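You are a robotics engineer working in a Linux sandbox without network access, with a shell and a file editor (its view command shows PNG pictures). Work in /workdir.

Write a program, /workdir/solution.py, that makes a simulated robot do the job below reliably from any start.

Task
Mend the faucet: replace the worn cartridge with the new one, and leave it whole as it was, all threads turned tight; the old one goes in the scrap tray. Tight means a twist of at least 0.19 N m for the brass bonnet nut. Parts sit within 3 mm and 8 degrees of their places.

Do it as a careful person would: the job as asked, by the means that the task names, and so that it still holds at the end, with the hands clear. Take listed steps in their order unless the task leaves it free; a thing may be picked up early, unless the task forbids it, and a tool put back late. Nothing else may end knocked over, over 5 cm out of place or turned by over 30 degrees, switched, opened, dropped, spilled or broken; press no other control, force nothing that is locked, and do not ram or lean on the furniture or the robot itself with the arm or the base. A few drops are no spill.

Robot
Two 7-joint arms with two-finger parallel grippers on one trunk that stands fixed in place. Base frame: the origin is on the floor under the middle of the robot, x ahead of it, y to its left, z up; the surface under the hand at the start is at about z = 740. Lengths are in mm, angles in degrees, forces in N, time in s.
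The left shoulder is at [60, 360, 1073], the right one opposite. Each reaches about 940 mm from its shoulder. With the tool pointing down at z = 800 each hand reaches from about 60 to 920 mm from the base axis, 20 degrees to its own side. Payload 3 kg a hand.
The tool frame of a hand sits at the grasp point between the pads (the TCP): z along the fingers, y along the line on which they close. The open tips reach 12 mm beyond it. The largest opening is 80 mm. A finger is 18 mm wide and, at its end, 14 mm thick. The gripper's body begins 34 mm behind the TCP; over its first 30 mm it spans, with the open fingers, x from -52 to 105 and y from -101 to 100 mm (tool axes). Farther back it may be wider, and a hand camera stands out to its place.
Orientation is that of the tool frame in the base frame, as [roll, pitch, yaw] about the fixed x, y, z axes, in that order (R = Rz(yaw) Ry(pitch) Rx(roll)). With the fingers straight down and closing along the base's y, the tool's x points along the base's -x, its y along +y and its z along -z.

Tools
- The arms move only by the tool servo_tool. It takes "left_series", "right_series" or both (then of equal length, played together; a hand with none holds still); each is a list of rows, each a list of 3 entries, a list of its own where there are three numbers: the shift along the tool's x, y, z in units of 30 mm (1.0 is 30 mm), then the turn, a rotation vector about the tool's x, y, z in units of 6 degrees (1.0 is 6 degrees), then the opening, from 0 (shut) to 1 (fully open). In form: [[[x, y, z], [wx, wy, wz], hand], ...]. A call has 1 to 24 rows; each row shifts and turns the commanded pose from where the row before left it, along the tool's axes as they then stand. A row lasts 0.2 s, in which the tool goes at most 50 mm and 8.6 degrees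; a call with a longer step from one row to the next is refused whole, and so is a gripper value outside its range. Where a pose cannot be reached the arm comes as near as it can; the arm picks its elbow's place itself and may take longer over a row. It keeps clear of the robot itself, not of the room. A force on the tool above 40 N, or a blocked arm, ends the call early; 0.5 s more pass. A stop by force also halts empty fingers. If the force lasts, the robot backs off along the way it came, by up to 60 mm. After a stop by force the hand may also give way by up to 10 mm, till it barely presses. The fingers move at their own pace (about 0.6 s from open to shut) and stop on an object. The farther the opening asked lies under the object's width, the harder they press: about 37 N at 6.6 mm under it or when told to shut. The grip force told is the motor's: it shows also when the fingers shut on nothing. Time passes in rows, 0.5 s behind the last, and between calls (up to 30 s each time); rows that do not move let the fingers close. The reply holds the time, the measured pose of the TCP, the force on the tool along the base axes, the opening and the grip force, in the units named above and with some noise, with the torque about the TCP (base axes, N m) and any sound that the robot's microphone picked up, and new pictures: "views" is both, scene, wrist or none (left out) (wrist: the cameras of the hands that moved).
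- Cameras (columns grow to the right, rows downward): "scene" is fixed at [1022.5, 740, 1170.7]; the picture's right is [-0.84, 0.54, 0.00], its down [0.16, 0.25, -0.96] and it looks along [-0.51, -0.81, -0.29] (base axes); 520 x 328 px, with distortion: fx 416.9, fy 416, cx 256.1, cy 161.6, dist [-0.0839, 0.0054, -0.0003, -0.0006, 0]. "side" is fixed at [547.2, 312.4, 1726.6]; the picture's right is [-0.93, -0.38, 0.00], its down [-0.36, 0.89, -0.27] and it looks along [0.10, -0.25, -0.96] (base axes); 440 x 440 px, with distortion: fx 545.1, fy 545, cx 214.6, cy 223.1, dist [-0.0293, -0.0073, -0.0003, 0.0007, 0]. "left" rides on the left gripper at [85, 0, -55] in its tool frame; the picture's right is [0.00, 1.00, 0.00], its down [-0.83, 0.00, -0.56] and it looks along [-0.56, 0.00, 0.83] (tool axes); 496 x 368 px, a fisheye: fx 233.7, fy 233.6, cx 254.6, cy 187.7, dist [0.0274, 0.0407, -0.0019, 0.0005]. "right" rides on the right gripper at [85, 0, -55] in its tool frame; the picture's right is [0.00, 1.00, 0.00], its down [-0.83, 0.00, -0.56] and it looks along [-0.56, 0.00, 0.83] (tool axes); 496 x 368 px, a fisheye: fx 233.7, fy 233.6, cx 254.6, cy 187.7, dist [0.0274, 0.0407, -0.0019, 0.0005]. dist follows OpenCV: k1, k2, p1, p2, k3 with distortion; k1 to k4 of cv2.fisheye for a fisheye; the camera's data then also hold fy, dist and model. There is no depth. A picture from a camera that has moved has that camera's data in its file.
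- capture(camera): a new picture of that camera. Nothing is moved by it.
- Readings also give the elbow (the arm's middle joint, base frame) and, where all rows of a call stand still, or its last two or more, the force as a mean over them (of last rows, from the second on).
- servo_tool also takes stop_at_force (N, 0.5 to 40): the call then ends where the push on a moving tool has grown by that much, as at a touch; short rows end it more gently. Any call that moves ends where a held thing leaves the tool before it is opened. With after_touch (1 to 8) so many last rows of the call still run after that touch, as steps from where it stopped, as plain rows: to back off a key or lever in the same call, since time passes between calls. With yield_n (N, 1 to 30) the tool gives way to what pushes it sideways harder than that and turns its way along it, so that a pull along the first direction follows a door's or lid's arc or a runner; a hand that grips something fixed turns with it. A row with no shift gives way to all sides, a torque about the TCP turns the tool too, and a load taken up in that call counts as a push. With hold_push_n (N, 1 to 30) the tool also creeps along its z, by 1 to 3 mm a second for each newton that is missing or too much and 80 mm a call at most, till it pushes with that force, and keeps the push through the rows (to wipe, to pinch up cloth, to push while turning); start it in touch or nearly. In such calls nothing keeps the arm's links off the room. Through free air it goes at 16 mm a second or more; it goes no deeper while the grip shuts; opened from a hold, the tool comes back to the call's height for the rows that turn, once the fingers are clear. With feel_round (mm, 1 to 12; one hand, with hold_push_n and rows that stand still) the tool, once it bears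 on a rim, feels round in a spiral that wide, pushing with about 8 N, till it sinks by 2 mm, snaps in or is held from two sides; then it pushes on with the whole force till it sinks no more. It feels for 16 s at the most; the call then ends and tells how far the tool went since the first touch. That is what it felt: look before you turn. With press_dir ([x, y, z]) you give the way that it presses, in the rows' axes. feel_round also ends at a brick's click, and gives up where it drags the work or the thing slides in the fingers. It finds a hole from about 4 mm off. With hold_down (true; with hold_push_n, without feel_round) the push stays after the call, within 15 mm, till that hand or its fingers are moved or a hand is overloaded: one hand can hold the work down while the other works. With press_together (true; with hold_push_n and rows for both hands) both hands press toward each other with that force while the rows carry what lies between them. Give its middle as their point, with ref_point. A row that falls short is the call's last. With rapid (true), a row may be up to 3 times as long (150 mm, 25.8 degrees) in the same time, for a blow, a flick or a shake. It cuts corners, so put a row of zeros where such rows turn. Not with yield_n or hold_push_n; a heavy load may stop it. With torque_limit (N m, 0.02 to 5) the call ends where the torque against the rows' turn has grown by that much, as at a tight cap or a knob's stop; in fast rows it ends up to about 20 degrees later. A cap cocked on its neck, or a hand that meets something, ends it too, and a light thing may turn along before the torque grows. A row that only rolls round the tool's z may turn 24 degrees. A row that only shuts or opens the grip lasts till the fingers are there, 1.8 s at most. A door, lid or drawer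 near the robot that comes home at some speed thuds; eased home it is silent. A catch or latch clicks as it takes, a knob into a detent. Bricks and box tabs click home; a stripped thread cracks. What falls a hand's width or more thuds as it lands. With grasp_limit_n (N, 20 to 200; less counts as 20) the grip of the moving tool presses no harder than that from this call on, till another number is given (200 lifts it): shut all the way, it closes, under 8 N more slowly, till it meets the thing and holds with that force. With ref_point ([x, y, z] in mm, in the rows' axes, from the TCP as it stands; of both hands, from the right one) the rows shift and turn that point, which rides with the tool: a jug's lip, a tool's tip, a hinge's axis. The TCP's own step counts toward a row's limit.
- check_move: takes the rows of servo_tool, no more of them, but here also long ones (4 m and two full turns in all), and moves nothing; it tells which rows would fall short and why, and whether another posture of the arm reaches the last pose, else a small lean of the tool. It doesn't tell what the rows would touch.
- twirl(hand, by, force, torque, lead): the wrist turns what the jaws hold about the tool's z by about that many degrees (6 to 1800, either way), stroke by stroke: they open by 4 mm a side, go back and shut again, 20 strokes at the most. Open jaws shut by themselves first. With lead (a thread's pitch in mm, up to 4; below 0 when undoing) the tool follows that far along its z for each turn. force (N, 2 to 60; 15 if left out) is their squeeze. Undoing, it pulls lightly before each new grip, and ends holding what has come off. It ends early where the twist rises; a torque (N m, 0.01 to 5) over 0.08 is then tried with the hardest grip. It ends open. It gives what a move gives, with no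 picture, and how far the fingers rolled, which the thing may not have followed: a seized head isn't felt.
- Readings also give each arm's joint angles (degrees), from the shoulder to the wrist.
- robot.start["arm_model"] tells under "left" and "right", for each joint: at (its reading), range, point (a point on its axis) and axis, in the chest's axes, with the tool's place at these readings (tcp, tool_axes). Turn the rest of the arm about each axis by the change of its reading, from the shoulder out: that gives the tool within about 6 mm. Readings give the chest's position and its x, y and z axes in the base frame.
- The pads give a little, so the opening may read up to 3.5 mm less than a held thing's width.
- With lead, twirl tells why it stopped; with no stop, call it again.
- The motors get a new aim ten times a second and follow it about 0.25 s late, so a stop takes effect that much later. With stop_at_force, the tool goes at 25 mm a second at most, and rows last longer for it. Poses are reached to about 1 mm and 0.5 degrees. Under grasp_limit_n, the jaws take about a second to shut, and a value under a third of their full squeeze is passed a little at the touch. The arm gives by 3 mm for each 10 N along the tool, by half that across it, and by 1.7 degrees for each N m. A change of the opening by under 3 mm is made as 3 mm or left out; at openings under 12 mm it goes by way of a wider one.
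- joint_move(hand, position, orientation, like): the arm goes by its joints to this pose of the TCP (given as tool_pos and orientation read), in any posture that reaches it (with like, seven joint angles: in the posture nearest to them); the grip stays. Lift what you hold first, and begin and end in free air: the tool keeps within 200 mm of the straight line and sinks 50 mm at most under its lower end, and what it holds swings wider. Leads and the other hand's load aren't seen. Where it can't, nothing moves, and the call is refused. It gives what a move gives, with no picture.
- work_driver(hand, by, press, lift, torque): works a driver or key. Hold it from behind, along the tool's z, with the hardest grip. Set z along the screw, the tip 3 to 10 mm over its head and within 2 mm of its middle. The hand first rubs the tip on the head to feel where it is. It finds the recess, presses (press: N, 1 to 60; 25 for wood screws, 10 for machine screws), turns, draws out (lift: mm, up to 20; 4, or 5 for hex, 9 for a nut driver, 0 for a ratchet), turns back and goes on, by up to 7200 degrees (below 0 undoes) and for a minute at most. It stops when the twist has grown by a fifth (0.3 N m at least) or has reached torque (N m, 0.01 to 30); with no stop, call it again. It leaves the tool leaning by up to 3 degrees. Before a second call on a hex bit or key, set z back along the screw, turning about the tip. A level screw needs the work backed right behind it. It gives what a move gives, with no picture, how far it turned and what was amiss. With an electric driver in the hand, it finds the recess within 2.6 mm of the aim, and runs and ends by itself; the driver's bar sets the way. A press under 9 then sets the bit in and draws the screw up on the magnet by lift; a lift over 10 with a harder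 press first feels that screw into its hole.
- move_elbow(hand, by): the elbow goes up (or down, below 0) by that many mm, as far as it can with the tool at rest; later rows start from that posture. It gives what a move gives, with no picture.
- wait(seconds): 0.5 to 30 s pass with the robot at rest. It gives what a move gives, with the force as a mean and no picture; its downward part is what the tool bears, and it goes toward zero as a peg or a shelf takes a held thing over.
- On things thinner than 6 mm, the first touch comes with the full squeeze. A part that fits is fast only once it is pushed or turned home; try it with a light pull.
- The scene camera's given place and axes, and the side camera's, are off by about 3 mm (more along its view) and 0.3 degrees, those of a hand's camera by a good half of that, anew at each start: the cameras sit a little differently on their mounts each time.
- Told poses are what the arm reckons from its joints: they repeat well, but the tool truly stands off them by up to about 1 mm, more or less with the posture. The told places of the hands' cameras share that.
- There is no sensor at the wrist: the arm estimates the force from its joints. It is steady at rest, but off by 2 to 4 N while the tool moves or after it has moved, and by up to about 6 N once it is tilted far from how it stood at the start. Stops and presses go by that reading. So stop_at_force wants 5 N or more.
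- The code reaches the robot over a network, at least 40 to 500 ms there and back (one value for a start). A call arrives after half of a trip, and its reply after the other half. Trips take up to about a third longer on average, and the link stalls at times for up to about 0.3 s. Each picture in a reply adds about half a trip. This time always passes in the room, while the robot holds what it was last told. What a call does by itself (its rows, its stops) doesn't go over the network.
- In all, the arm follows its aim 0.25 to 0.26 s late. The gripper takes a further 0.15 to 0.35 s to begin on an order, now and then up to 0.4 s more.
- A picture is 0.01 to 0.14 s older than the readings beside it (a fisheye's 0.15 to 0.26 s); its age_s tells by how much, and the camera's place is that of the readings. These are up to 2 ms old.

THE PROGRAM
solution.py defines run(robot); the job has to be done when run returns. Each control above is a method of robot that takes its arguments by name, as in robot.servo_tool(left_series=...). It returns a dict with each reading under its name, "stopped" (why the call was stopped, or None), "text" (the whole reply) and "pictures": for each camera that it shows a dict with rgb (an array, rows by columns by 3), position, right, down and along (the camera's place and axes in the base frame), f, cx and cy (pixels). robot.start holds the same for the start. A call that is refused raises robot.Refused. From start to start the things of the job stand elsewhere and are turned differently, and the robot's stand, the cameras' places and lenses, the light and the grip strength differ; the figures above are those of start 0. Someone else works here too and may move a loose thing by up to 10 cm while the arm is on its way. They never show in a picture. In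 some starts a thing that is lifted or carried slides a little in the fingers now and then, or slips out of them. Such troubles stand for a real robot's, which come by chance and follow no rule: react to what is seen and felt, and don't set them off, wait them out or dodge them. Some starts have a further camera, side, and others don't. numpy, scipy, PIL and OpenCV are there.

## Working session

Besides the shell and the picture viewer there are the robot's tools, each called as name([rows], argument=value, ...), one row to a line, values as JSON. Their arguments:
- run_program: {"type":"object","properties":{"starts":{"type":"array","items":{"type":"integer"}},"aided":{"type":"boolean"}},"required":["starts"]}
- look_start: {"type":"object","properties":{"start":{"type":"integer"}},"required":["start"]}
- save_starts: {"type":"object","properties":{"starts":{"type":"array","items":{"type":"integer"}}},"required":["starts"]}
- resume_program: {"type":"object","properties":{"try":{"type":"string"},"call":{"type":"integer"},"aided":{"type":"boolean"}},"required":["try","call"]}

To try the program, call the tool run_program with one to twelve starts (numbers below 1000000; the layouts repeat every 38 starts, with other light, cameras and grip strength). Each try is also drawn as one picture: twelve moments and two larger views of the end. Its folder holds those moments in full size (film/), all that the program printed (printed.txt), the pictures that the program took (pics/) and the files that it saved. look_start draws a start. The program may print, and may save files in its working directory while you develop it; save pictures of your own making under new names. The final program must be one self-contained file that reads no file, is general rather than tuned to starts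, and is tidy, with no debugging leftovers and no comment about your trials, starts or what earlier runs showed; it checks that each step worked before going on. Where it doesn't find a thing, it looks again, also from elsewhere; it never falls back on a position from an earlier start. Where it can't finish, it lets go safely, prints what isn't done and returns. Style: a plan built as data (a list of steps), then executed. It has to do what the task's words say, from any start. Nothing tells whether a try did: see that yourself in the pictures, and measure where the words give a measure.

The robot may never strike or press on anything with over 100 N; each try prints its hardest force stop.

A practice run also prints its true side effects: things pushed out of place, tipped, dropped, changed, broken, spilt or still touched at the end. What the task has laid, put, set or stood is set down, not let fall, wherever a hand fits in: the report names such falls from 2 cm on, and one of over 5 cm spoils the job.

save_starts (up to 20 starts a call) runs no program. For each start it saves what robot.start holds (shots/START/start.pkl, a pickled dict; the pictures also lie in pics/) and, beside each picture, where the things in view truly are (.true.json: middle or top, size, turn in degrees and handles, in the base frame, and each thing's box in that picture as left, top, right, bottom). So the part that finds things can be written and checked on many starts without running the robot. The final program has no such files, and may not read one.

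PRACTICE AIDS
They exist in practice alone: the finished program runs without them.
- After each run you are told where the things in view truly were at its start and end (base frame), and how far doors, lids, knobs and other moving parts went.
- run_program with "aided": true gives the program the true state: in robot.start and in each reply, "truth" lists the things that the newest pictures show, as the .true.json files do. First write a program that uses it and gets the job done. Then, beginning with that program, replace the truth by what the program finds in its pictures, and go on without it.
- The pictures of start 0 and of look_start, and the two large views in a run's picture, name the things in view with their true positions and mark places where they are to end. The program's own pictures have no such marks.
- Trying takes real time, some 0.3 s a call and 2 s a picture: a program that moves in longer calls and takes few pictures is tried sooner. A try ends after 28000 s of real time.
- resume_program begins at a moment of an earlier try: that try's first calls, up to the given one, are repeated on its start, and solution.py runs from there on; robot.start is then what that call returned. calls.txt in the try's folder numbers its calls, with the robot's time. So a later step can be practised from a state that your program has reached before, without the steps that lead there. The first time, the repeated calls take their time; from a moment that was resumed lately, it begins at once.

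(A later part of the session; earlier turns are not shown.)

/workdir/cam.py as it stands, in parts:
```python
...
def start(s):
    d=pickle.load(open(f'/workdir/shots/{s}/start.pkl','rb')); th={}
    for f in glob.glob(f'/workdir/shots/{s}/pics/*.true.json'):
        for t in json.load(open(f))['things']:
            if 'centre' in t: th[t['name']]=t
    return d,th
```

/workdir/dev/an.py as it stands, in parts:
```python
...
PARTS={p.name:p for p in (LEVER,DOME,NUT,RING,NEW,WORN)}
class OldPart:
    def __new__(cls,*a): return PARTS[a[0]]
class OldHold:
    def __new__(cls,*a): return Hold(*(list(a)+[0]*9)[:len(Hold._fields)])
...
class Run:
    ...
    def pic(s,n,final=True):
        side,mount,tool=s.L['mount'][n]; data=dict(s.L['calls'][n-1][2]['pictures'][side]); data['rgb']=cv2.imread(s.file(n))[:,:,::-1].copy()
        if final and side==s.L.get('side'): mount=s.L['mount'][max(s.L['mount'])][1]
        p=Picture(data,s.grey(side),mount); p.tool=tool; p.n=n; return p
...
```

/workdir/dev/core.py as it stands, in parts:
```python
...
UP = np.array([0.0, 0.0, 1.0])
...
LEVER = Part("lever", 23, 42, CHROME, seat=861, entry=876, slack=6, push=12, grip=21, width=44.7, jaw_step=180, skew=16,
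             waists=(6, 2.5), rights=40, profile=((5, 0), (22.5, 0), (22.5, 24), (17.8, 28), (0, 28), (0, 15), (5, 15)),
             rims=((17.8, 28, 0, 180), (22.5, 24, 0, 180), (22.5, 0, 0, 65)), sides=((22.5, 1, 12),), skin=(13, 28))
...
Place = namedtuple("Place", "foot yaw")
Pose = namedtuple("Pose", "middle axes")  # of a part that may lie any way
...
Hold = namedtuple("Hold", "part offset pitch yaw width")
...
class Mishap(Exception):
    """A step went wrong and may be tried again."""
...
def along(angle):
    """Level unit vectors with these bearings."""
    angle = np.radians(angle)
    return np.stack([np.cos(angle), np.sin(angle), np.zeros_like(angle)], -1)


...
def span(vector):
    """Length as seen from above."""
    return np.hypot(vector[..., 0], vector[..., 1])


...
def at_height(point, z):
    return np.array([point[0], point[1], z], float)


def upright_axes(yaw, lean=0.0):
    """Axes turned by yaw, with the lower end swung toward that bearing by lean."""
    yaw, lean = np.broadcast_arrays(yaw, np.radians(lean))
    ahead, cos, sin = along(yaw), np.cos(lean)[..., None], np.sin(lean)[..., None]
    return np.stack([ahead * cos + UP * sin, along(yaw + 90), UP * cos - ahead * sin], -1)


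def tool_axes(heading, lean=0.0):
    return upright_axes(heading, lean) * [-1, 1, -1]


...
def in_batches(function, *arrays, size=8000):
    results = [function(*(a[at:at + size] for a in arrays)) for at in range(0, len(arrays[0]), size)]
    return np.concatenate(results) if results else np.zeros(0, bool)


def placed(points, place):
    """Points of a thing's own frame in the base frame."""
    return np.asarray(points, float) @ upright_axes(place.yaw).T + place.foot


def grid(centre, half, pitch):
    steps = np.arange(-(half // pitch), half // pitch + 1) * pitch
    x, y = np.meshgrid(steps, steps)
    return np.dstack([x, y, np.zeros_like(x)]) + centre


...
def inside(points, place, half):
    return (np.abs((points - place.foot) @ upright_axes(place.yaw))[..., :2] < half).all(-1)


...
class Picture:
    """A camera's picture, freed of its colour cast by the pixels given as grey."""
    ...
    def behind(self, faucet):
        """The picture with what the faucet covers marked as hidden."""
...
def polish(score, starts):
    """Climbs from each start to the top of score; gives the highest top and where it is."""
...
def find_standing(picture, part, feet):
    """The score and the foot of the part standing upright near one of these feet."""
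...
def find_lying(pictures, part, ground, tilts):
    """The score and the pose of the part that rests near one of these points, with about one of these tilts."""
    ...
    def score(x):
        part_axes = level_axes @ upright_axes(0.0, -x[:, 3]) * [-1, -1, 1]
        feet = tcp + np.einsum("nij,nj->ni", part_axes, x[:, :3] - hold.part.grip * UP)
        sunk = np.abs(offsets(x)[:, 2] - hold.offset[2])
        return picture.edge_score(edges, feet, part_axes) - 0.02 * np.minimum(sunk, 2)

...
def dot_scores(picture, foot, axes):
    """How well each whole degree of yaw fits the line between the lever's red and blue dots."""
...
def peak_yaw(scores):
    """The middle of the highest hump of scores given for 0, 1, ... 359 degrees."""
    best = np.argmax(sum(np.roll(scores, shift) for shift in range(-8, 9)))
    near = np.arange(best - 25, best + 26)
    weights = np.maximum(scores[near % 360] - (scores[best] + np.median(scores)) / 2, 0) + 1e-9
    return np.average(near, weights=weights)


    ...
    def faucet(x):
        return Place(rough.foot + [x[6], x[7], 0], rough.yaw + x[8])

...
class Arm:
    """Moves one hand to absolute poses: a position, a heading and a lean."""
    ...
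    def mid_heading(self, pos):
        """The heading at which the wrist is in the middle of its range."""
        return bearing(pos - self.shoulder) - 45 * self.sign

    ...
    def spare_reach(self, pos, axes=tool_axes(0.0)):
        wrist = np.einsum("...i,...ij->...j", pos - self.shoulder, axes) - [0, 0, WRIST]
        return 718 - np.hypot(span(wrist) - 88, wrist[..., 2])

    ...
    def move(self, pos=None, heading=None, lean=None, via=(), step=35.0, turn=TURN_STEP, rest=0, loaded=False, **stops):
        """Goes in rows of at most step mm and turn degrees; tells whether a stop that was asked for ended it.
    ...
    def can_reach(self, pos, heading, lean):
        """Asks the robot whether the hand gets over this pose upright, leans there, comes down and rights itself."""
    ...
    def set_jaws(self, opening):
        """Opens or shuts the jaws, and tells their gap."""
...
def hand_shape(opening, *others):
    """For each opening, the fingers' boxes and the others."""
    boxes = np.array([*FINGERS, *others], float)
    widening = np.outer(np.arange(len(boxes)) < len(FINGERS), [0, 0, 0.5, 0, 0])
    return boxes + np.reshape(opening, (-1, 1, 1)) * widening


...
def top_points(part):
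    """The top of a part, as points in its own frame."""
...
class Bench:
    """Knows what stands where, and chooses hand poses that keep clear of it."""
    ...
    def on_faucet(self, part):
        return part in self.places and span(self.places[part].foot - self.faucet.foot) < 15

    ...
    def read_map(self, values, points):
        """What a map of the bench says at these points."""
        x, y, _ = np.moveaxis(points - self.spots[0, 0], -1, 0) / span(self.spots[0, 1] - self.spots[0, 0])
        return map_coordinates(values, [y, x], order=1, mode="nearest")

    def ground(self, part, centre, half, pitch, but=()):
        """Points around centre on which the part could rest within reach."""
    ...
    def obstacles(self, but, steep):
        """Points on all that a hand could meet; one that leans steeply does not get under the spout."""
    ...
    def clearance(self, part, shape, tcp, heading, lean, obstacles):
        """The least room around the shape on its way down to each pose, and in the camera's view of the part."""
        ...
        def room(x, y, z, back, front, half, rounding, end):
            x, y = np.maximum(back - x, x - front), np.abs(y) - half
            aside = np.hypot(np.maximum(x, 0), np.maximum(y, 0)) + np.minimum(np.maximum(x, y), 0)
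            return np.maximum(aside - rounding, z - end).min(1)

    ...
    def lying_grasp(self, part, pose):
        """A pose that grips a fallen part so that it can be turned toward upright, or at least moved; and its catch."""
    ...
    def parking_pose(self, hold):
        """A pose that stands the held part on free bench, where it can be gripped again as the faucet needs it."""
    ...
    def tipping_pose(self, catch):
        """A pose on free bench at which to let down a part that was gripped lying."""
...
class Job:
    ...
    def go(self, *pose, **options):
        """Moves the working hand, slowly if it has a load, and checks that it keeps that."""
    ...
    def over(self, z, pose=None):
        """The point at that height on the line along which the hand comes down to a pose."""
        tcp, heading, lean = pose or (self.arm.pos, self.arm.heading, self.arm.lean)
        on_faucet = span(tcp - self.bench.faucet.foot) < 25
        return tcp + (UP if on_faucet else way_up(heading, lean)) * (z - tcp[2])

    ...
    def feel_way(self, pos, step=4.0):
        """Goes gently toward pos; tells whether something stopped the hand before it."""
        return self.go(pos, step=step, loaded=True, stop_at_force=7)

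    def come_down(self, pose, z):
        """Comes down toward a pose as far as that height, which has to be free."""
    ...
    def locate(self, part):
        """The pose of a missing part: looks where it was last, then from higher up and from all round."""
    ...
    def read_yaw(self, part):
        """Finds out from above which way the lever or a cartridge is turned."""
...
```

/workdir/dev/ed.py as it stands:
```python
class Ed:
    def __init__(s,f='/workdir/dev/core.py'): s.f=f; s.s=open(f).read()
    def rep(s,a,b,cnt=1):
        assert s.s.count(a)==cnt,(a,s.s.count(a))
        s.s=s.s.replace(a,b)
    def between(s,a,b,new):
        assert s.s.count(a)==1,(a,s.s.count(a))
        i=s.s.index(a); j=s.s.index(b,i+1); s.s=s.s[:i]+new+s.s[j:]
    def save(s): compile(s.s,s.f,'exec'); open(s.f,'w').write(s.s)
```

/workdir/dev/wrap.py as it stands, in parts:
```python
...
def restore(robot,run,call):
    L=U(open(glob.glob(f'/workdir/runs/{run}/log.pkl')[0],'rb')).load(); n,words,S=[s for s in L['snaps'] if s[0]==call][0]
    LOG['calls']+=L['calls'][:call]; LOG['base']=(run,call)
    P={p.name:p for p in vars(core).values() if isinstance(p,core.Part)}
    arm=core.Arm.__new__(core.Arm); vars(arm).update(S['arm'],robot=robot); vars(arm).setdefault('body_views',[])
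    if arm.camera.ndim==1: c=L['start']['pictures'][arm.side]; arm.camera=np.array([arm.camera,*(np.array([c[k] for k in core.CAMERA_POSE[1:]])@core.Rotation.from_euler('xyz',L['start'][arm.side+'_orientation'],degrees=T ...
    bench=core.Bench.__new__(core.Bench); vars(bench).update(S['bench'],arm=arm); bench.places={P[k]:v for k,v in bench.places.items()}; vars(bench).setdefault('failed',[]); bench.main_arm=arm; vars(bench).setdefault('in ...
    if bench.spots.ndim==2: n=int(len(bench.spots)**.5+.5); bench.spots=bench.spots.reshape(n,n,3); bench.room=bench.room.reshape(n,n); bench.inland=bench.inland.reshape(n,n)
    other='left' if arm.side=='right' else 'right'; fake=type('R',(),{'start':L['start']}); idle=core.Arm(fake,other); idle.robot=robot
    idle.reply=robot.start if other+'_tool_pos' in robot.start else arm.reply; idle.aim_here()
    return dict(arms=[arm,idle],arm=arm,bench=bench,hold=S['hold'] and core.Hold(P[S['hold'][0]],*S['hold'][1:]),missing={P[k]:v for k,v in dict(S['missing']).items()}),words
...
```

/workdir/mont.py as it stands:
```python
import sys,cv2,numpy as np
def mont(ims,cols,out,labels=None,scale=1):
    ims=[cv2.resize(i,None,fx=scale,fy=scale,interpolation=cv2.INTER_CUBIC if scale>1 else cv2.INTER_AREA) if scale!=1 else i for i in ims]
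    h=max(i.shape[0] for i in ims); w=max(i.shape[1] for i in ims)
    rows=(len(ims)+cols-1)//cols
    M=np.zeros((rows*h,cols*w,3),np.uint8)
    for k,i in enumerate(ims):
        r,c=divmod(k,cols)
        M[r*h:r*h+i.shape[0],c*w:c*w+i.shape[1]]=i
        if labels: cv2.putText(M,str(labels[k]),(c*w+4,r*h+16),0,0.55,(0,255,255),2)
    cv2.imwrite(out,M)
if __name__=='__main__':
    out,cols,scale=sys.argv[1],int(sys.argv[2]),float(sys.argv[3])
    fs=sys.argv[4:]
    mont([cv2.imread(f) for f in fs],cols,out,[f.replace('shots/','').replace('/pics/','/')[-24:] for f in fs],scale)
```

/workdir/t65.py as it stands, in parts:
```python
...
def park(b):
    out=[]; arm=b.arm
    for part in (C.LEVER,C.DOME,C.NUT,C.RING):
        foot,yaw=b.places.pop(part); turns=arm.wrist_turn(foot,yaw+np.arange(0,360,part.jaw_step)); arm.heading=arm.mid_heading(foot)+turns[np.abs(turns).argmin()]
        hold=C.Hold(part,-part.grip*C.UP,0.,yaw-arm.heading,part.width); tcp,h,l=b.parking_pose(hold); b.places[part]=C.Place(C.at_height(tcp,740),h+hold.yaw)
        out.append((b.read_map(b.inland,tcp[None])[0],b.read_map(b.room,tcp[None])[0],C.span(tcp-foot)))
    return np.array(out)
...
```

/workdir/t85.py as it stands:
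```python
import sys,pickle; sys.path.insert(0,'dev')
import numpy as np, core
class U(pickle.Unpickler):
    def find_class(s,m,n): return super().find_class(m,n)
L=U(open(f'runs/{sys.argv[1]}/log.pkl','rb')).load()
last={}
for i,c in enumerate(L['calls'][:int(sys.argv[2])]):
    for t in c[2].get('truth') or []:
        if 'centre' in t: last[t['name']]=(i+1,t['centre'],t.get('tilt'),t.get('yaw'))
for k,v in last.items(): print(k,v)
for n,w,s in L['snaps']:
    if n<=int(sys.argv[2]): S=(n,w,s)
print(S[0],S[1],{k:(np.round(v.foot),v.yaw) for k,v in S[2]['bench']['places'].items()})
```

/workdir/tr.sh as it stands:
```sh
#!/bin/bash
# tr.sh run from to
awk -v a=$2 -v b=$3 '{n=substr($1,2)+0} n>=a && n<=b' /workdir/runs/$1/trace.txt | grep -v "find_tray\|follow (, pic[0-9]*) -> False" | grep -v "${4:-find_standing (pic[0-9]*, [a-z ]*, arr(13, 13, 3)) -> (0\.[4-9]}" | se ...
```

View /workdir/view/f183.png

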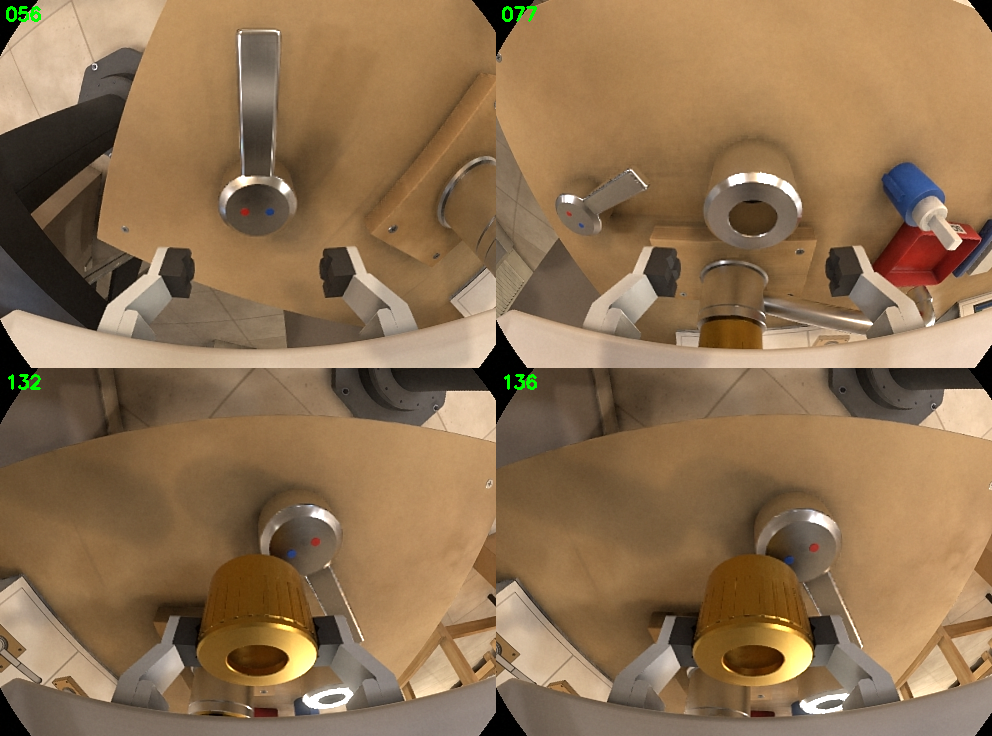

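```bash
cd /workdir && cat runs/091_start183/pics/056_left.json; echo; cat > t86.py <<'E'
import sys,json,cv2,glob; sys.path.insert(0,'dev')
import numpy as np, core as C
np.set_printoptions(precision=1,suppress=True)
d='runs/091_start183/pics/'
def load(n):
    j=json.load(open(d+n+'_left.json')); j['rgb']=cv2.imread(d+n+'_left.png')[:,:,::-1].copy(); return C.Picture(j,j['rgb'][-12:-4:2,100:400:4])
for n in ('056','071','077','132','136','141','166'):
    p=load(n); s,f=C.find_standing(p,C.LEVER,C.grid(np.array([510,-100,740.]),110,1.5))
    sc=C.dot_scores(p,f,np.eye(3)) if f is not None else 0
    print(n,'cam',p.place,round(s,2),f,'yaw',round(C.peak_yaw(sc)) if np.any(sc) else None)
E
python3 t86.py
```

```text
{"position": [517.3, 15.4, 871.9], "right": [0.9668, -0.2555, 0.0011], "down": [-0.2209, -0.8335, 0.5064], "along": [-0.1285, -0.4897, -0.8623], "f": 233.7, "cx": 254.6, "cy": 187.7, "fy": 233.6, "dist": [0.0274, 0.0407, -0.0019, 0.0005], "model": "fisheye", "age_s": 0.234}
056 cam [517.3  15.4 871.9] 0.51 [499.2 -58.8 740. ] yaw 75
071 cam [533.8  49.1 888.9] 0.55 [499.5 -57.7 740. ] yaw 75
077 cam [533.1  48.6 882.9] 0.43 [ 510.6 -127.4  740. ] yaw 75
132 cam [ 483.  -213.6  868.2] 0.42 [ 511.9 -152.4  740. ] yaw 74
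136 cam [ 482.7 -213.   861.9] 0.41 [ 512.2 -152.2  740. ] yaw 74
141 cam [ 483.6 -212.9  862. ] 0.42 [ 512.2 -152.4  740. ] yaw 74
166 cam [ 449.9 -102.3  866.7] 0.44 [ 512.2 -151.2  740. ] yaw 75
```

```bash
cd /workdir && cp dev/core_v17.py dev/core.py && cat > e1.py <<'E'
import sys; sys.path.insert(0,'dev')
from ed import Ed
e=Ed()
# memory
e.rep('''def in_batches(function, *arrays, size=8000):
''','''def in_batches(function, *arrays, size=1500):
    """The function's results for long arrays, worked out piece by piece to spare memory."""
''')
e.rep('''polish(score, tries[np.argsort(-score(tries))[:4]])''','''polish(score, tries[np.argsort(-in_batches(score, tries, size=500))[:4]])''')
e.rep('''in_batches(least_room, tcp, axes, shape, size=1000)''','''in_batches(least_room, tcp, axes, shape, size=200)''')
# a handle that may point any way
e.rep('''        tops += [placed(top_points(part), Place(place.foot, place.yaw or 0.0))
                 for part, place in self.places.items() if part is not but]
''','''        for part, (foot, yaw) in self.places.items():
            yaws = np.arange(0.0, 360.0, 20.0) if part is LEVER and yaw is None else [yaw or 0.0]
            tops += [placed(top_points(part), Place(foot, yaw)) for yaw in yaws if part is not but]
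''')
e.rep('''    def inspect(self, picture):
''','''    def learn_yaws(self, part):
        """Reads the yaws that are not known: the part's, and the lever's, whose handle may be in the way."""
        for each in (LEVER, part):
            if each in self.bench.places and self.bench.places[each].yaw is None:
                self.read_yaw(each)

    def inspect(self, picture):
''')
e.rep('''                if bench.places[part].yaw is None:
                    self.read_yaw(part)
''','''                self.learn_yaws(part)
''')
e.rep('''            if self.bench.places[part].yaw is None and self.bench.on_faucet(part):
                self.read_yaw(part)
''','''            self.learn_yaws(part)
''')
e.rep('''        for _ in range(8):
            middle, axes = pose = self.locate(part)
''','''        self.learn_yaws(part)
        for _ in range(8):
            middle, axes = pose = self.locate(part)
''')
# spots where setting down failed
e.rep('''        self.failed = []  # the headings of grasps that came to nothing
''','''        self.failed = []  # the headings of grasps that came to nothing
        self.blocked = []  # the spots where setting a part down came to nothing
''')
e.rep('''    def grasp_pose(self, part):
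''','''    def hindrance(self, points):
        return sum(np.maximum(70 - span(points - spot), 0) for spot in self.blocked)

    def grasp_pose(self, part):
''')
e.rep('''        merit += apart / 2 - away / 12
''','''        merit += apart / 2 - away / 12 - 2 * self.hindrance(self.spots)
''')
e.rep('''        merit = -np.abs(tilt) / 2 - np.hypot(u, v) / 10
''','''        merit = -np.abs(tilt) / 2 - np.hypot(u, v) / 10 - self.hindrance(tcp) / 3
''')
e.rep('''        self.come_down(pose, pose[0][2] + (6 if seen else 30))
        if not self.feel_way(self.over(pose[0][2] - 9, pose), step=2.0):
            self.bench.room[span(self.bench.spots - pose[0]) < 50] = 0
            raise Mishap(f"nothing bears the {part.name} there")
''','''        self.bench.blocked.append(pose[0])
        self.come_down(pose, pose[0][2] + (6 if seen else 30))
        if not self.feel_way(self.over(pose[0][2] - 9, pose), step=2.0):
            raise Mishap(f"nothing bears the {part.name} there")
        self.bench.blocked.pop()
''')
e.rep('''        self.bench.failed.append(pose[1])
        self.come_down(pose, pose[0][2] + 6)
        self.feel_way(pose[0] - 5 * UP, step=1.5)
        self.bench.failed.clear()
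''','''        self.bench.failed.append(pose[1])
        self.bench.blocked.append(pose[0])
        self.come_down(pose, pose[0][2] + 6)
        self.feel_way(pose[0] - 5 * UP, step=1.5)
        self.bench.failed.clear()
        self.bench.blocked.pop()
''')
e.save()
E
python3 e1.py && cp dev/core.py dev/core_v18.py && awk 'length>120' dev/core.py | wc -l; sed -i "s/vars(bench).setdefault('failed',\[\]);/vars(bench).setdefault('failed',[]); vars(bench).setdefault('blocked',[]);/" dev/wrap.py
(timeout 550 python3 dev/replay.py 092_start183 mem > o0.txt 2>&1 &  timeout 550 python3 dev/replay.py 092_start184 > o1.txt 2>&1; wait); cat o0.txt o1.txt
```

```text
0
rss at start 100
The faucet is mended.
calls 340 of 340 max rss MB 270 cpu 35
  rough_tray       peak     11 MB  on top of    23    0.0 s
  find_faucet      peak     33 MB  on top of    43    1.0 s
  find_tray        peak     16 MB  on top of    66    3.9 s
  measure_faucet   peak      5 MB  on top of    89    1.3 s
  find_free_bench  peak     10 MB  on top of    89    0.1 s
  find_leaflet     peak     50 MB  on top of    92    0.9 s
  find_standing    peak     13 MB  on top of    93    8.6 s
  parking_pose     peak     13 MB  on top of    40    2.8 s
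  lowest_way       peak     10 MB  on top of    52    2.2 s
  find_held        peak     17 MB  on top of    58    9.9 s
  dot_scores       peak      5 MB  on top of    58    0.0 s
  tray_pose        peak     11 MB  on top of    39    0.2 s
  rib_scores       peak      1 MB  on top of    65    0.0 s
  grasp_pose       peak      8 MB  on top of    51    0.2 s
rss at start 99
The faucet is mended.
calls 317 of 317 max rss MB 258 cpu 25
```

```bash
cd /workdir && cat > t87.py <<'E'
import sys,tracemalloc,time,copy; sys.path.insert(0,'dev')
import an,numpy as np,core as C
def bench_of(R,call):
    S=[s for s in R.L['snaps'] if s[0]<=call][-1][2]
    arm=C.Arm.__new__(C.Arm); vars(arm).update(S['arm']); arm.can_reach=lambda *a:True
    b=C.Bench.__new__(C.Bench); vars(b).update(copy.deepcopy(S['bench']),arm=arm,blocked=[]); b.places={an.PARTS[k]:v for k,v in b.places.items()}
    return b
def mem(name,f):
    tracemalloc.reset_peak(); base=tracemalloc.get_traced_memory()[0]; t=time.process_time(); r=f()
    print(f'{name:14} peak {(tracemalloc.get_traced_memory()[1]-base)/1e6:5.0f} MB {time.process_time()-t:5.1f} s'); return r
if __name__=='__main__':
    R=an.Run('092_start183'); b=bench_of(R,59); del b.places[C.NUT]; b.arm.heading=b.arm.mid_heading(b.faucet.foot)+125
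    hold=C.Hold(C.NUT,-32*C.UP,0.,0.,47.6); foot=np.array([512.,-152,740])
    for yaw in (None,75.):
        b.places[C.LEVER]=C.Place(foot,yaw); b.blocked=[]
        for i in range(3):
            p=b.parking_pose(hold); b.blocked.append(p[0]); print('lever yaw',yaw,p,'from its foot',round(C.span(p[0]-foot)),'from dome',round(C.span(p[0]-b.places[C.DOME].foot)))
    tracemalloc.start()
    R=an.Run('088_start30'); b=bench_of(R,700); pics=[R.pic(n,False) for n in (689,691,693,695)]
    for part in (C.DOME,C.LEVER):
        g=b.ground(part,np.array([600.,100,740]),240,3.0)
        s,pose=mem('find_lying',lambda:C.find_lying([p.behind(b.faucet) for p in pics],part,g,[0,18,90,162,180]))
    b=bench_of(R,800); b.places.pop(C.NUT,None); b.places.pop(C.LEVER,None)
    for part in (C.NUT,C.LEVER):
        pose=C.Pose(np.array([521.8,132,765.2]),C.upright_axes(110.,90.))
        g,catch=mem('lying_grasp',lambda:b.lying_grasp(part,pose)); mem('tipping_pose',lambda:b.tipping_pose(catch))
E
timeout 570 python3 t87.py
```

```text
lever yaw None (array([713.43, 180.8 , 772.  ]), np.float64(-77.4907602455707), np.float64(0.0)) from its foot 389 from dome 226
lever yaw None (array([509.43,   0.8 , 772.  ]), np.float64(-47.4907602455707), np.float64(0.0)) from its foot 153 from dome 85
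lever yaw None (array([593.43,  84.8 , 772.  ]), np.float64(-47.4907602455707), np.float64(0.0)) from its foot 250 from dome 96
lever yaw 75.0 (array([461.43, -71.2 , 772.  ]), np.float64(-17.490760245570698), np.float64(0.0)) from its foot 95 from dome 145
lever yaw 75.0 (array([ 605.43, -215.2 ,  772.  ]), np.float64(42.509239754429274), np.float64(0.0)) from its foot 113 from dome 204
lever yaw 75.0 (array([509.43, -11.2 , 772.  ]), np.float64(-17.490760245570712), np.float64(0.0)) from its foot 141 from dome 84
find_lying     peak   197 MB  55.6 s
find_lying     peak   195 MB  40.3 s
lying_grasp    peak    38 MB   2.1 s
tipping_pose   peak    32 MB   0.5 s
lying_grasp    peak    41 MB   1.4 s
tipping_pose   peak    46 MB   0.7 s
```

```bash
cd /workdir && cat > dev/toppler2.py <<'E'
"""Dev test: the harness lays a part on its side at its parking place, or makes the program forget the lever's yaw."""
import numpy as np, core as C, wrap as W
def run(robot,share=0.5,seed=0,**k):
    rng=np.random.default_rng(seed+int(abs(robot.start['left_tool_pos'][0]*10+robot.start['pictures']['left']['rgb'].mean()*1000)))
    carry=C.Job.carry; done=set(); park=C.Bench.parking_pose; forgot=set()
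    def p(bench,hold):
        if C.LEVER in bench.places and not bench.on_faucet(C.LEVER) and hold.part not in forgot:
            forgot.add(hold.part)
            if rng.random()<0.4: bench.places[C.LEVER]=bench.places[C.LEVER]._replace(yaw=None); C.print('FORGET with',hold.part.name)
        return park(bench,hold)
    def c(job,pose):
        carry(job,pose); hold=job.hold
        if isinstance(hold,C.Hold) and hold.part not in done and C.span(pose[0]-job.bench.faucet.foot)>60 and not C.inside(pose[0],job.bench.tray,C.TRAY_HALF+10):
            done.add(hold.part)
            if rng.random()<share and hold.part is not C.RING:
                arm=job.arm; b=job.bench; low=C.at_height(arm.pos,C.BENCH_Z+36)
                hs=arm.mid_heading(low)+np.arange(-130.,131,20); n=len(hs)
                room=b.clearance(hold.part,C.hand_shape(hold.width+14,C.HULL),np.tile(low,(n,1)),hs,np.full(n,-62.),b.obstacles(hold.part,True))
                inl=np.minimum(*(b.read_map(b.inland,low+s*70*C.along(hs)) for s in(1,-1)))
                good=[h for h,r,i in sorted(zip(hs,room,inl),key=lambda t:-t[2]) if r>8 and arm.spare_reach(low,C.tool_axes(h,-62.))>10]
                h=next((h for h in good[:4] if arm.can_reach(low,h,-62.)),None)
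                if h is None: return
                job.go(C.at_height(arm.pos,930)); job.go(None,h); job.go(None,None,-62.); job.go(C.at_height(arm.pos,830)); job.feel_way(low)
                arm.set_jaws(hold.width+14); arm.move(rest=5); arm.move(arm.pos+90*C.UP,step=10); arm.set_jaws(0)
                C.print('TOPPLE',hold.part.name); raise C.Mishap('slip')
    C.Job.carry=c; C.Bench.parking_pose=p
    W.run(robot,**k)
E
cat > solution.py <<'E'
import sys; sys.path.insert(0,'/workdir/dev')
import toppler2
def run(robot): toppler2.run(robot,share=0.7,seed=3)
E
```

```text
(no output)
```

run_program(starts=[1,5,12,19,29,31,32,36], aided=true)

```text
start 1: the program ran to its end; ended at 1163 s after 504 calls; force stops 0; side effects: none; picture: runs/093_start1/film.png
truly, at the start (base frame, mm): new cartridge middle [675.0, -82.0, 777.0], turned 163.0 degrees; faucet lever middle [780.0, -70.0, 879.0], turned -90.0 degrees; chrome dome middle [780.0, -105.0, 834.0], turned -90.0 degrees; scrap tray top [734.0, 60.0, 744.0], turned -58.0 degrees; blue liner tile middle [650.0, 204.0, 748.0], turned 0.0 degrees; green tile middle [614.0, 267.0, 745.0], turned -90.0 degrees; patterned tile middle [693.0, 267.0, 745.0], turned 90.0 degrees; scrap tray middle [734.0, 60.0, 752.0], turned -58.0 degrees; green tile middle [614.0, 346.0, 745.0], turned -90.0 degrees; blue liner tile middle [785.0, 204.0, 748.0], turned 0.0 degrees; patterned tile middle [693.0, 346.0, 745.0], turned -90.0 degrees; long white tile middle [798.0, 267.0, 745.0], turned 0.0 degrees; long white tile middle [798.0, 346.0, 745.0], turned 0.0 degrees
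truly, at the end (base frame, mm): new cartridge middle [782.0, -105.0, 839.0], turned -90.0 degrees; faucet lever middle [780.0, -70.0, 879.0], turned -90.0 degrees; chrome dome middle [780.0, -105.0, 834.0], turned 46.0 degrees; worn cartridge middle [728.0, 53.0, 781.0], turned -140.0 degrees; scrap tray top [734.0, 60.0, 744.0], turned -58.0 degrees; scrap tray middle [734.0, 60.0, 752.0], turned -58.0 degrees; faucet leaflet middle [1082.0, -47.0, 873.0], turned -104.0 degrees; blue liner tile middle [785.0, 204.0, 748.0], turned 0.0 degrees
[45] TOPPLE lever
[142] TOPPLE dome
[231] TOPPLE nut
[504] The faucet is mended.

start 5: the program ran to its end; ended at 961 s after 453 calls; force stops 0; side effects: none; picture: runs/093_start5/film.png
truly, at the start (base frame, mm): new cartridge middle [437.0, 3.0, 777.0], turned 56.0 degrees; faucet lever middle [644.0, -35.0, 879.0], turned -135.0 degrees; chrome dome middle [619.0, -60.0, 834.0], turned -135.0 degrees; scrap tray top [661.0, 122.0, 744.0], turned -168.0 degrees; scrap tray middle [661.0, 122.0, 752.0], turned -168.0 degrees; blue liner tile middle [745.0, 250.0, 748.0], turned -45.0 degrees; faucet leaflet middle [912.0, -207.0, 873.0], turned -124.0 degrees; green tile middle [764.0, 320.0, 745.0], turned -135.0 degrees
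truly, at the end (base frame, mm): new cartridge middle [620.0, -61.0, 839.0], turned -135.0 degrees; faucet lever middle [644.0, -35.0, 879.0], turned -135.0 degrees; chrome dome middle [619.0, -60.0, 834.0], turned -135.0 degrees; worn cartridge middle [663.0, 120.0, 781.0], turned -150.0 degrees; scrap tray top [661.0, 122.0, 744.0], turned -168.0 degrees; scrap tray middle [661.0, 122.0, 752.0], turned -168.0 degrees; faucet leaflet middle [912.0, -207.0, 873.0], turned -124.0 degrees; blue liner tile middle [841.0, 155.0, 748.0], turned -45.0 degrees
[45] TOPPLE lever
[70] take off the lever: the arm was stopped (stopped in row 6 (left hand): the held thing left the tool).
[193] FORGET with nut
[301] put the nut back: the arm was stopped (stopped in row 6 (left hand): the held thing left the tool).
[453] The faucet is mended.

start 12: the program ran to its end; ended at 701 s after 374 calls; force stops 0; side effects: none; picture: runs/093_start12/film.png
truly, at the start (base frame, mm): new cartridge middle [597.0, -69.0, 777.0], turned 156.0 degrees; faucet lever middle [714.0, -106.0, 879.0], turned -135.0 degrees; chrome dome middle [689.0, -131.0, 834.0], turned -135.0 degrees; scrap tray top [700.0, 50.0, 744.0], turned -131.0 degrees; scrap tray middle [700.0, 50.0, 752.0], turned -131.0 degrees
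truly, at the end (base frame, mm): new cartridge middle [691.0, -132.0, 839.0], turned -135.0 degrees; faucet lever middle [715.0, -106.0, 879.0], turned -135.0 degrees; chrome dome middle [689.0, -131.0, 834.0], turned -136.0 degrees; worn cartridge middle [704.0, 49.0, 781.0], turned -120.0 degrees; scrap tray top [700.0, 50.0, 744.0], turned -131.0 degrees; scrap tray middle [700.0, 50.0, 752.0], turned -131.0 degrees; faucet leaflet middle [1004.0, -258.0, 873.0], turned -145.0 degrees; blue liner tile middle [911.0, 84.0, 748.0], turned -45.0 degrees; blue liner tile middle [816.0, 180.0, 748.0], turned -45.0 degrees
[100] FORGET with nut
[113] TOPPLE nut
[164] FORGET with ring
[374] The faucet is mended.

start 19: the program ran to its end; ended at 1063 s after 423 calls; force stops 0; side effects: none; picture: runs/093_start19/film.png
truly, at the start (base frame, mm): new cartridge middle [766.0, 123.0, 777.0], turned 154.0 degrees; faucet lever middle [644.0, 36.0, 879.0], turned -135.0 degrees; chrome dome middle [619.0, 11.0, 834.0], turned -135.0 degrees; scrap tray top [650.0, 183.0, 744.0], turned -142.0 degrees; scrap tray middle [650.0, 183.0, 752.0], turned -142.0 degrees; blue liner tile middle [745.0, 321.0, 748.0], turned -45.0 degrees; green tile middle [764.0, 391.0, 745.0], turned -135.0 degrees; blue liner tile middle [841.0, 226.0, 748.0], turned -45.0 degrees; patterned tile middle [820.0, 335.0, 745.0], turned 45.0 degrees; faucet leaflet middle [845.0, -126.0, 873.0], turned -129.0 degrees
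truly, at the end (base frame, mm): new cartridge middle [621.0, 9.0, 839.0], turned -135.0 degrees; faucet lever middle [645.0, 35.0, 879.0], turned -135.0 degrees; chrome dome middle [619.0, 11.0, 834.0], turned 44.0 degrees; worn cartridge middle [651.0, 181.0, 781.0], turned -150.0 degrees; scrap tray top [650.0, 183.0, 744.0], turned -142.0 degrees; faucet leaflet middle [845.0, -126.0, 873.0], turned -129.0 degrees; scrap tray middle [650.0, 183.0, 752.0], turned -142.0 degrees; blue liner tile middle [841.0, 226.0, 748.0], turned -45.0 degrees
[45] TOPPLE lever
[71] FORGET with dome
[83] TOPPLE dome
[167] FORGET with nut
[181] TOPPLE nut
[423] The faucet is mended.

start 29: the program ran to its end; ended at 685 s after 369 calls; force stops 0; side effects: none; picture: runs/093_start29/film.png
truly, at the start (base frame, mm): new cartridge middle [551.0, 30.0, 777.0], turned 151.0 degrees; faucet lever middle [679.0, -70.0, 879.0], turned -135.0 degrees; chrome dome middle [654.0, -95.0, 834.0], turned -135.0 degrees; scrap tray top [695.0, 69.0, 744.0], turned -163.0 degrees; faucet leaflet middle [903.0, -206.0, 873.0], turned -150.0 degrees; blue liner tile middle [781.0, 215.0, 748.0], turned -45.0 degrees; scrap tray middle [695.0, 69.0, 752.0], turned -163.0 degrees; green tile middle [800.0, 285.0, 745.0], turned -135.0 degrees
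truly, at the end (base frame, mm): new cartridge middle [656.0, -97.0, 839.0], turned -135.0 degrees; faucet lever middle [680.0, -70.0, 879.0], turned -135.0 degrees; chrome dome middle [654.0, -95.0, 834.0], turned -135.0 degrees; worn cartridge middle [696.0, 66.0, 781.0], turned 160.0 degrees; scrap tray top [695.0, 69.0, 744.0], turned -163.0 degrees; scrap tray middle [695.0, 69.0, 752.0], turned -163.0 degrees; faucet leaflet middle [903.0, -206.0, 873.0], turned -150.0 degrees; blue liner tile middle [876.0, 119.0, 748.0], turned -45.0 degrees
[45] TOPPLE lever
[79] FORGET with dome
[369] The faucet is mended.

start 31: the program ran to its end; ended at 942 s after 382 calls; force stops 0; side effects: none; picture: runs/093_start31/film.png
truly, at the start (base frame, mm): new cartridge middle [683.0, 71.0, 777.0], turned 124.0 degrees; faucet lever middle [679.0, -70.0, 879.0], turned -135.0 degrees; chrome dome middle [654.0, -95.0, 834.0], turned -135.0 degrees; scrap tray top [798.0, 58.0, 744.0], turned -146.0 degrees; blue liner tile middle [781.0, 215.0, 748.0], turned -45.0 degrees; scrap tray middle [798.0, 58.0, 752.0], turned -146.0 degrees; green tile middle [800.0, 285.0, 745.0], turned -135.0 degrees
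truly, at the end (base frame, mm): new cartridge middle [656.0, -97.0, 839.0], turned -135.0 degrees; faucet lever middle [679.0, -71.0, 879.0], turned -135.0 degrees; chrome dome middle [654.0, -95.0, 834.0], turned -135.0 degrees; worn cartridge middle [809.0, 61.0, 781.0], turned -170.0 degrees; scrap tray top [798.0, 58.0, 744.0], turned -146.0 degrees; faucet leaflet middle [917.0, -196.0, 873.0], turned -127.0 degrees; scrap tray middle [798.0, 58.0, 752.0], turned -146.0 degrees; blue liner tile middle [876.0, 119.0, 748.0], turned -45.0 degrees
[45] TOPPLE lever
[121] FORGET with nut
[134] TOPPLE nut
[382] The faucet is mended.

start 32: the program ran to its end; ended at 594 s after 283 calls; force stops 0; side effects: none; picture: runs/093_start32/film.png
truly, at the start (base frame, mm): new cartridge middle [567.0, -198.0, 777.0], turned -175.0 degrees; faucet lever middle [679.0, -70.0, 879.0], turned -135.0 degrees; chrome dome middle [654.0, -95.0, 834.0], turned -135.0 degrees; scrap tray top [638.0, 77.0, 744.0], turned -153.0 degrees; scrap tray middle [638.0, 77.0, 752.0], turned -153.0 degrees; blue liner tile middle [781.0, 215.0, 748.0], turned -45.0 degrees
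truly, at the end (base frame, mm): new cartridge middle [656.0, -97.0, 839.0], turned -135.0 degrees; limit ring middle [478.0, -46.0, 744.0], turned 138.0 degrees; faucet lever middle [520.0, -46.0, 760.0], turned 10.0 degrees; brass bonnet nut middle [655.0, -215.0, 761.0], turned -24.0 degrees; chrome dome middle [786.0, -83.0, 764.0], turned -75.0 degrees; worn cartridge middle [640.0, 76.0, 781.0], turned -100.0 degrees; scrap tray top [638.0, 77.0, 744.0], turned -153.0 degrees; scrap tray middle [638.0, 77.0, 752.0], turned -153.0 degrees
[46] TOPPLE lever
[72] FORGET with dome
[130] FORGET with nut
[217] put the ring back: the ring did not come between the jaws.
[234] put the ring back: there is no room for the hand with the ring.
[242] put the ring back: there is no room for the hand with the ring.
[258] put the ring back: there is no room for the hand with the ring.
[266] put the ring back: there is no room for the hand with the ring.
[274] put the ring back: there is no room for the hand with the ring.
[282] put the ring back: there is no room for the hand with the ring.
[283] Not done: put the ring back; put the nut back; tighten the nut; push the dome back on; push the lever back on; take the

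start 36: the program ran to its end; ended at 766 s after 368 calls; force stops 0; side effects: none; picture: runs/093_start36/film.png
truly, at the start (base frame, mm): new cartridge middle [611.0, -190.0, 777.0], turned 151.0 degrees; faucet lever middle [679.0, -70.0, 879.0], turned -135.0 degrees; chrome dome middle [654.0, -95.0, 834.0], turned -135.0 degrees; scrap tray top [573.0, 11.0, 744.0], turned 163.0 degrees; scrap tray middle [573.0, 11.0, 752.0], turned 163.0 degrees; blue liner tile middle [781.0, 215.0, 748.0], turned -45.0 degrees; green tile middle [800.0, 285.0, 745.0], turned -135.0 degrees; patterned tile middle [856.0, 229.0, 745.0], turned 45.0 degrees; blue liner tile middle [876.0, 119.0, 748.0], turned -45.0 degrees; faucet leaflet middle [907.0, -200.0, 873.0], turned -151.0 degrees; green tile middle [856.0, 341.0, 745.0], turned -135.0 degrees; long white tile middle [930.0, 155.0, 745.0], turned -45.0 degrees
truly, at the end (base frame, mm): new cartridge middle [656.0, -96.0, 839.0], turned -135.0 degrees; faucet lever middle [679.0, -70.0, 879.0], turned -135.0 degrees; chrome dome middle [654.0, -95.0, 834.0], turned 178.0 degrees; worn cartridge middle [574.0, 11.0, 781.0], turned -100.0 degrees; scrap tray top [573.0, 11.0, 744.0], turned 163.0 degrees; scrap tray middle [573.0, 11.0, 752.0], turned 163.0 degrees; faucet leaflet middle [907.0, -200.0, 873.0], turned -151.0 degrees; blue liner tile middle [876.0, 119.0, 748.0], turned -45.0 degrees
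[50] FORGET with dome
[62] TOPPLE dome
[368] The faucet is mended.
```

```bash
cd /workdir && cp dev/core_v18.py solution.py; ./tr.sh 093_start32 150 245 | grep -v " mv" | cut -c1-190; python3 t85.py 093_start32 160 | grep -E "lever|ring"; python3 t85.py 093_start32 212 | grep -E "lever|ring"; for s in 1 5 12 19 29 31 32 36; do echo "$s lets-down: $(grep -c '> let_down' runs/093_start$s/trace.txt)"; done
```

```text
[152] > grip (, ring)
[154] > set_down (, )
[154] best_pose (, ring, 28) -> ([ 509.76 -119.79  754.5 ], -15.20, 0.00)
[157] find_standing (pic157, new cartridge) -> (0.00, None)
[157] find_standing (pic157, new cartridge) -> (0.00, None)
[157] find_held (pic157, Hold(ring,[ -0.   -0.  -14.5],p0.0,y-30.0), [ 510.3 -120.1  802.6]) -> (0.66, [ -0.25   0.27 -14.51], -2.10) 0.9s
[157] Hold(ring,[ -0.25   0.27 -14.51],p-2.1,y-30.0)
[159] > release (, [ 509.66 -119.44  740.  ])
[162] find_standing (pic162, ring) -> (0.84, [ 507.88 -125.45  740.  ])
[162] STEP put the worn cartridge in the tray
[162] > take (, worn cartridge)
[165]    move_elbow [256.9, -277.9, 1321.0] [21.5, 26.1, 2.7, 103.1, -1.3, 51.1, -43.8]
[168] > grip (, worn cartridge)
[170] > set_down (, )
[170] best_pose (, worn cartridge, 12) -> ([638.  76. 808.], 80.00, 0.00)
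[173] find_held (pic173, Hold(worn cartridge,[ -0.  -0. -64.],p0.0,y0.0), [638.5  75.7 851.7]) -> (0.56, [  0.56   0.08 -63.97], 0.80) 0.9s
[173] Hold(worn cartridge,[  0.56   0.08 -63.97],p0.8,y0.0)
[175] > release (, [638.85  75.77 744.  ])
[178] find_standing (pic178, worn cartridge) -> (0.60, [637.53  75.68 744.  ])
[178] STEP push in the new cartridge
[178] > lower_onto_faucet (, new cartridge)
[178] > take (, new cartridge)
[178] > read_yaw (, new cartridge)
[187] find_standing (pic181, new cartridge) -> (0.78, [ 566.8 -196.5  740. ])
[187] find_standing (pic183, lever) -> (0.37, [553.7  -40.39 740.  ])
[187] find_standing (pic183, dome) -> (0.25, [784.59 -84.16 740.  ])
[187] find_standing (pic183, dome) -> (0.25, [784.72 -84.13 740.  ]) 0.7s
[187] find_standing (pic183, new cartridge) -> (0.69, [ 566.45 -196.39  740.  ])
[187] find_standing (pic185, new cartridge) -> (0.74, [ 566.38 -195.97  740.  ])
[187] find_standing (pic187, new cartridge) -> (0.68, [ 566.38 -196.19  740.  ])
[187] peak_yaw (arr(360,)) -> 3.83
[187] best_pose (, new cartridge, 15, 2) -> ([ 566.38 -196.19  804.  ], 93.83, 0.00)
[187] best_pose (, new cartridge, 15, 2) -> ([ 566.38 -196.19  804.  ], 93.83, 0.00)
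[189] find_standing (pic189, worn cartridge) -> (0.13, [637.04  84.39 744.  ])
[189] find_standing (pic189, worn cartridge) -> (0.32, [671.09  27.23 740.  ]) 0.5s
[194] > grip (, new cartridge)
[198] find_held (pic198, Hold(new cartridge,[ -0.  -0. -64.],p0.0,y-90.0), [653.7 -95.3 905.6]) -> (0.64, [  0.61   0.   -64.  ], 0.96) 0.8s
[198] Hold(new cartridge,[  0.61   0.   -64.  ],p1.0,y-90.0)
[204] > check_seated (, new cartridge)
[204] > release ()
[207] find_standing (pic207, new cartridge) -> (0.65, [654.31 -95.66 802.  ])
[207] STEP put the ring back
[207] > lower_onto_faucet (, ring)
[207] > take (, ring)
[208] best_pose (, ring, 15, 2) -> ([ 507.54 -124.76  754.5 ], 74.80, 0.00)
[208] best_pose (, ring, 15, 2) -> ([ 507.54 -124.76  754.5 ], 74.80, 0.00)
[210] find_standing (pic210, lever) -> (0.32, [554.65 -40.18 740.  ])
[210] find_standing (pic210, lever) -> (0.32, [554.7 -40.2 740. ])
[213] find_standing (pic213, lever) -> (0.36, [556.49 -38.21 740.  ])
[213] find_standing (pic213, dome) -> (0.05, [786.59 -84.3  740.  ])
[213] find_standing (pic213, dome) -> (0.08, [840.63 -39.36 740.  ])
[213] find_standing (pic213, ring) -> (0.00, None)
[213] find_standing (pic213, ring) -> (0.24, [480.94 -21.76 740.  ])
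[215] > grip (, ring)
[217] PRINT While trying to put the ring back: the ring did not come between the jaws.
[217] > stand_up (, ring)
[217] > locate (, ring)
[226] find_lying ((pic220, pic222, pic224, pic226), ring, (0, 18, 90, 162, 180)) -> (0.34, Pose([478.11 -46.5  744.7 ] tilt178 top>-54 x[-1.   -0.03 -0.02])) 1.6s
[234] find_lying ((pic228, pic230, pic232, pic234), ring, (0, 18, 90, 162, 180)) -> (0.41, Pose([478.14 -46.26 744.25] tilt2 top>-90 x[1. 0. 0.])) 1.5s
[234] STEP put the ring back
[234] > lower_onto_faucet (, ring)
[234] > take (, ring)
[234] > shift (, ring)
[234] > tip (, ring, Pose([478.14 -46.26 744.15] tilt0 top>0 x[ 0.7  -0.71  0.  ]))
[234] PRINT While trying to put the ring back: there is no room for the hand with the ring.
[234] > stand_up (, ring)
[234] > locate (, ring)
[242] find_lying ((pic236, pic238, pic240, pic242), ring, (0, 18, 90, 162, 180)) -> (0.40, Pose([478.   -46.51 744.57] tilt0 top>-165 x[1.   0.03 0.  ])) 2.1s
[242] STEP put the ring back
[242] > lower_onto_faucet (, ring)
[242] > take (, ring)
[242] > shift (, ring)
[242] > tip (, ring, Pose([478.   -46.51 744.15] tilt0 top>0 x[ 0.7  -0.71  0.  ]))
[242] PRINT While trying to put the ring back: there is no room for the hand with the ring.
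[242] > stand_up (, ring)
[242] > locate (, ring)
faucet lever (160, [520.0, -46.0, 760.0], 0, 10.0)
limit ring (160, [508.0, -125.0, 744.0], 0, 141.0)
138 take off the ring {'ring': (array([654., -96., 840.]), np.float64(44.79873238149564)), 'worn cartridge': (array([654., -96., 802.]), np.float64(44.79873238149564)), 'new cartridge': (array([ 566., -197.,  740.]), None), 'lever': (array([554., -41., 740.]), None), 'dome': (array([786., -84., 740.]), np.float64(104.79873238149564)), 'nut': (array([ 653., -215.,  740.]), np.float64(1234.7987323814957))}
faucet lever (212, [520.0, -46.0, 760.0], 0, 10.0)
limit ring (212, [478.0, -46.0, 744.0], 0, 138.0)
207 put the ring back {'lever': (array([555., -41., 740.]), np.float64(190.02981759776716)), 'dome': (array([785., -84., 740.]), np.float64(104.79873238149564)), 'nut': (array([ 654., -216.,  740.]), np.float64(1234.7987323814957)), 'ring': (array([ 508., -125.,  740.]), np.float64(-45.20126761850436)), 'worn cartridge': (array([637.,  76., 744.]), np.float64(80.00000000000001)), 'new cartridge': (array([654., -96., 802.]), np.float64(44.798732381495654))}
1 lets-down: 4
5 lets-down: 3
12 lets-down: 1
19 lets-down: 2
29 lets-down: 0
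31 lets-down: 1
32 lets-down: 0
36 lets-down: 1
```

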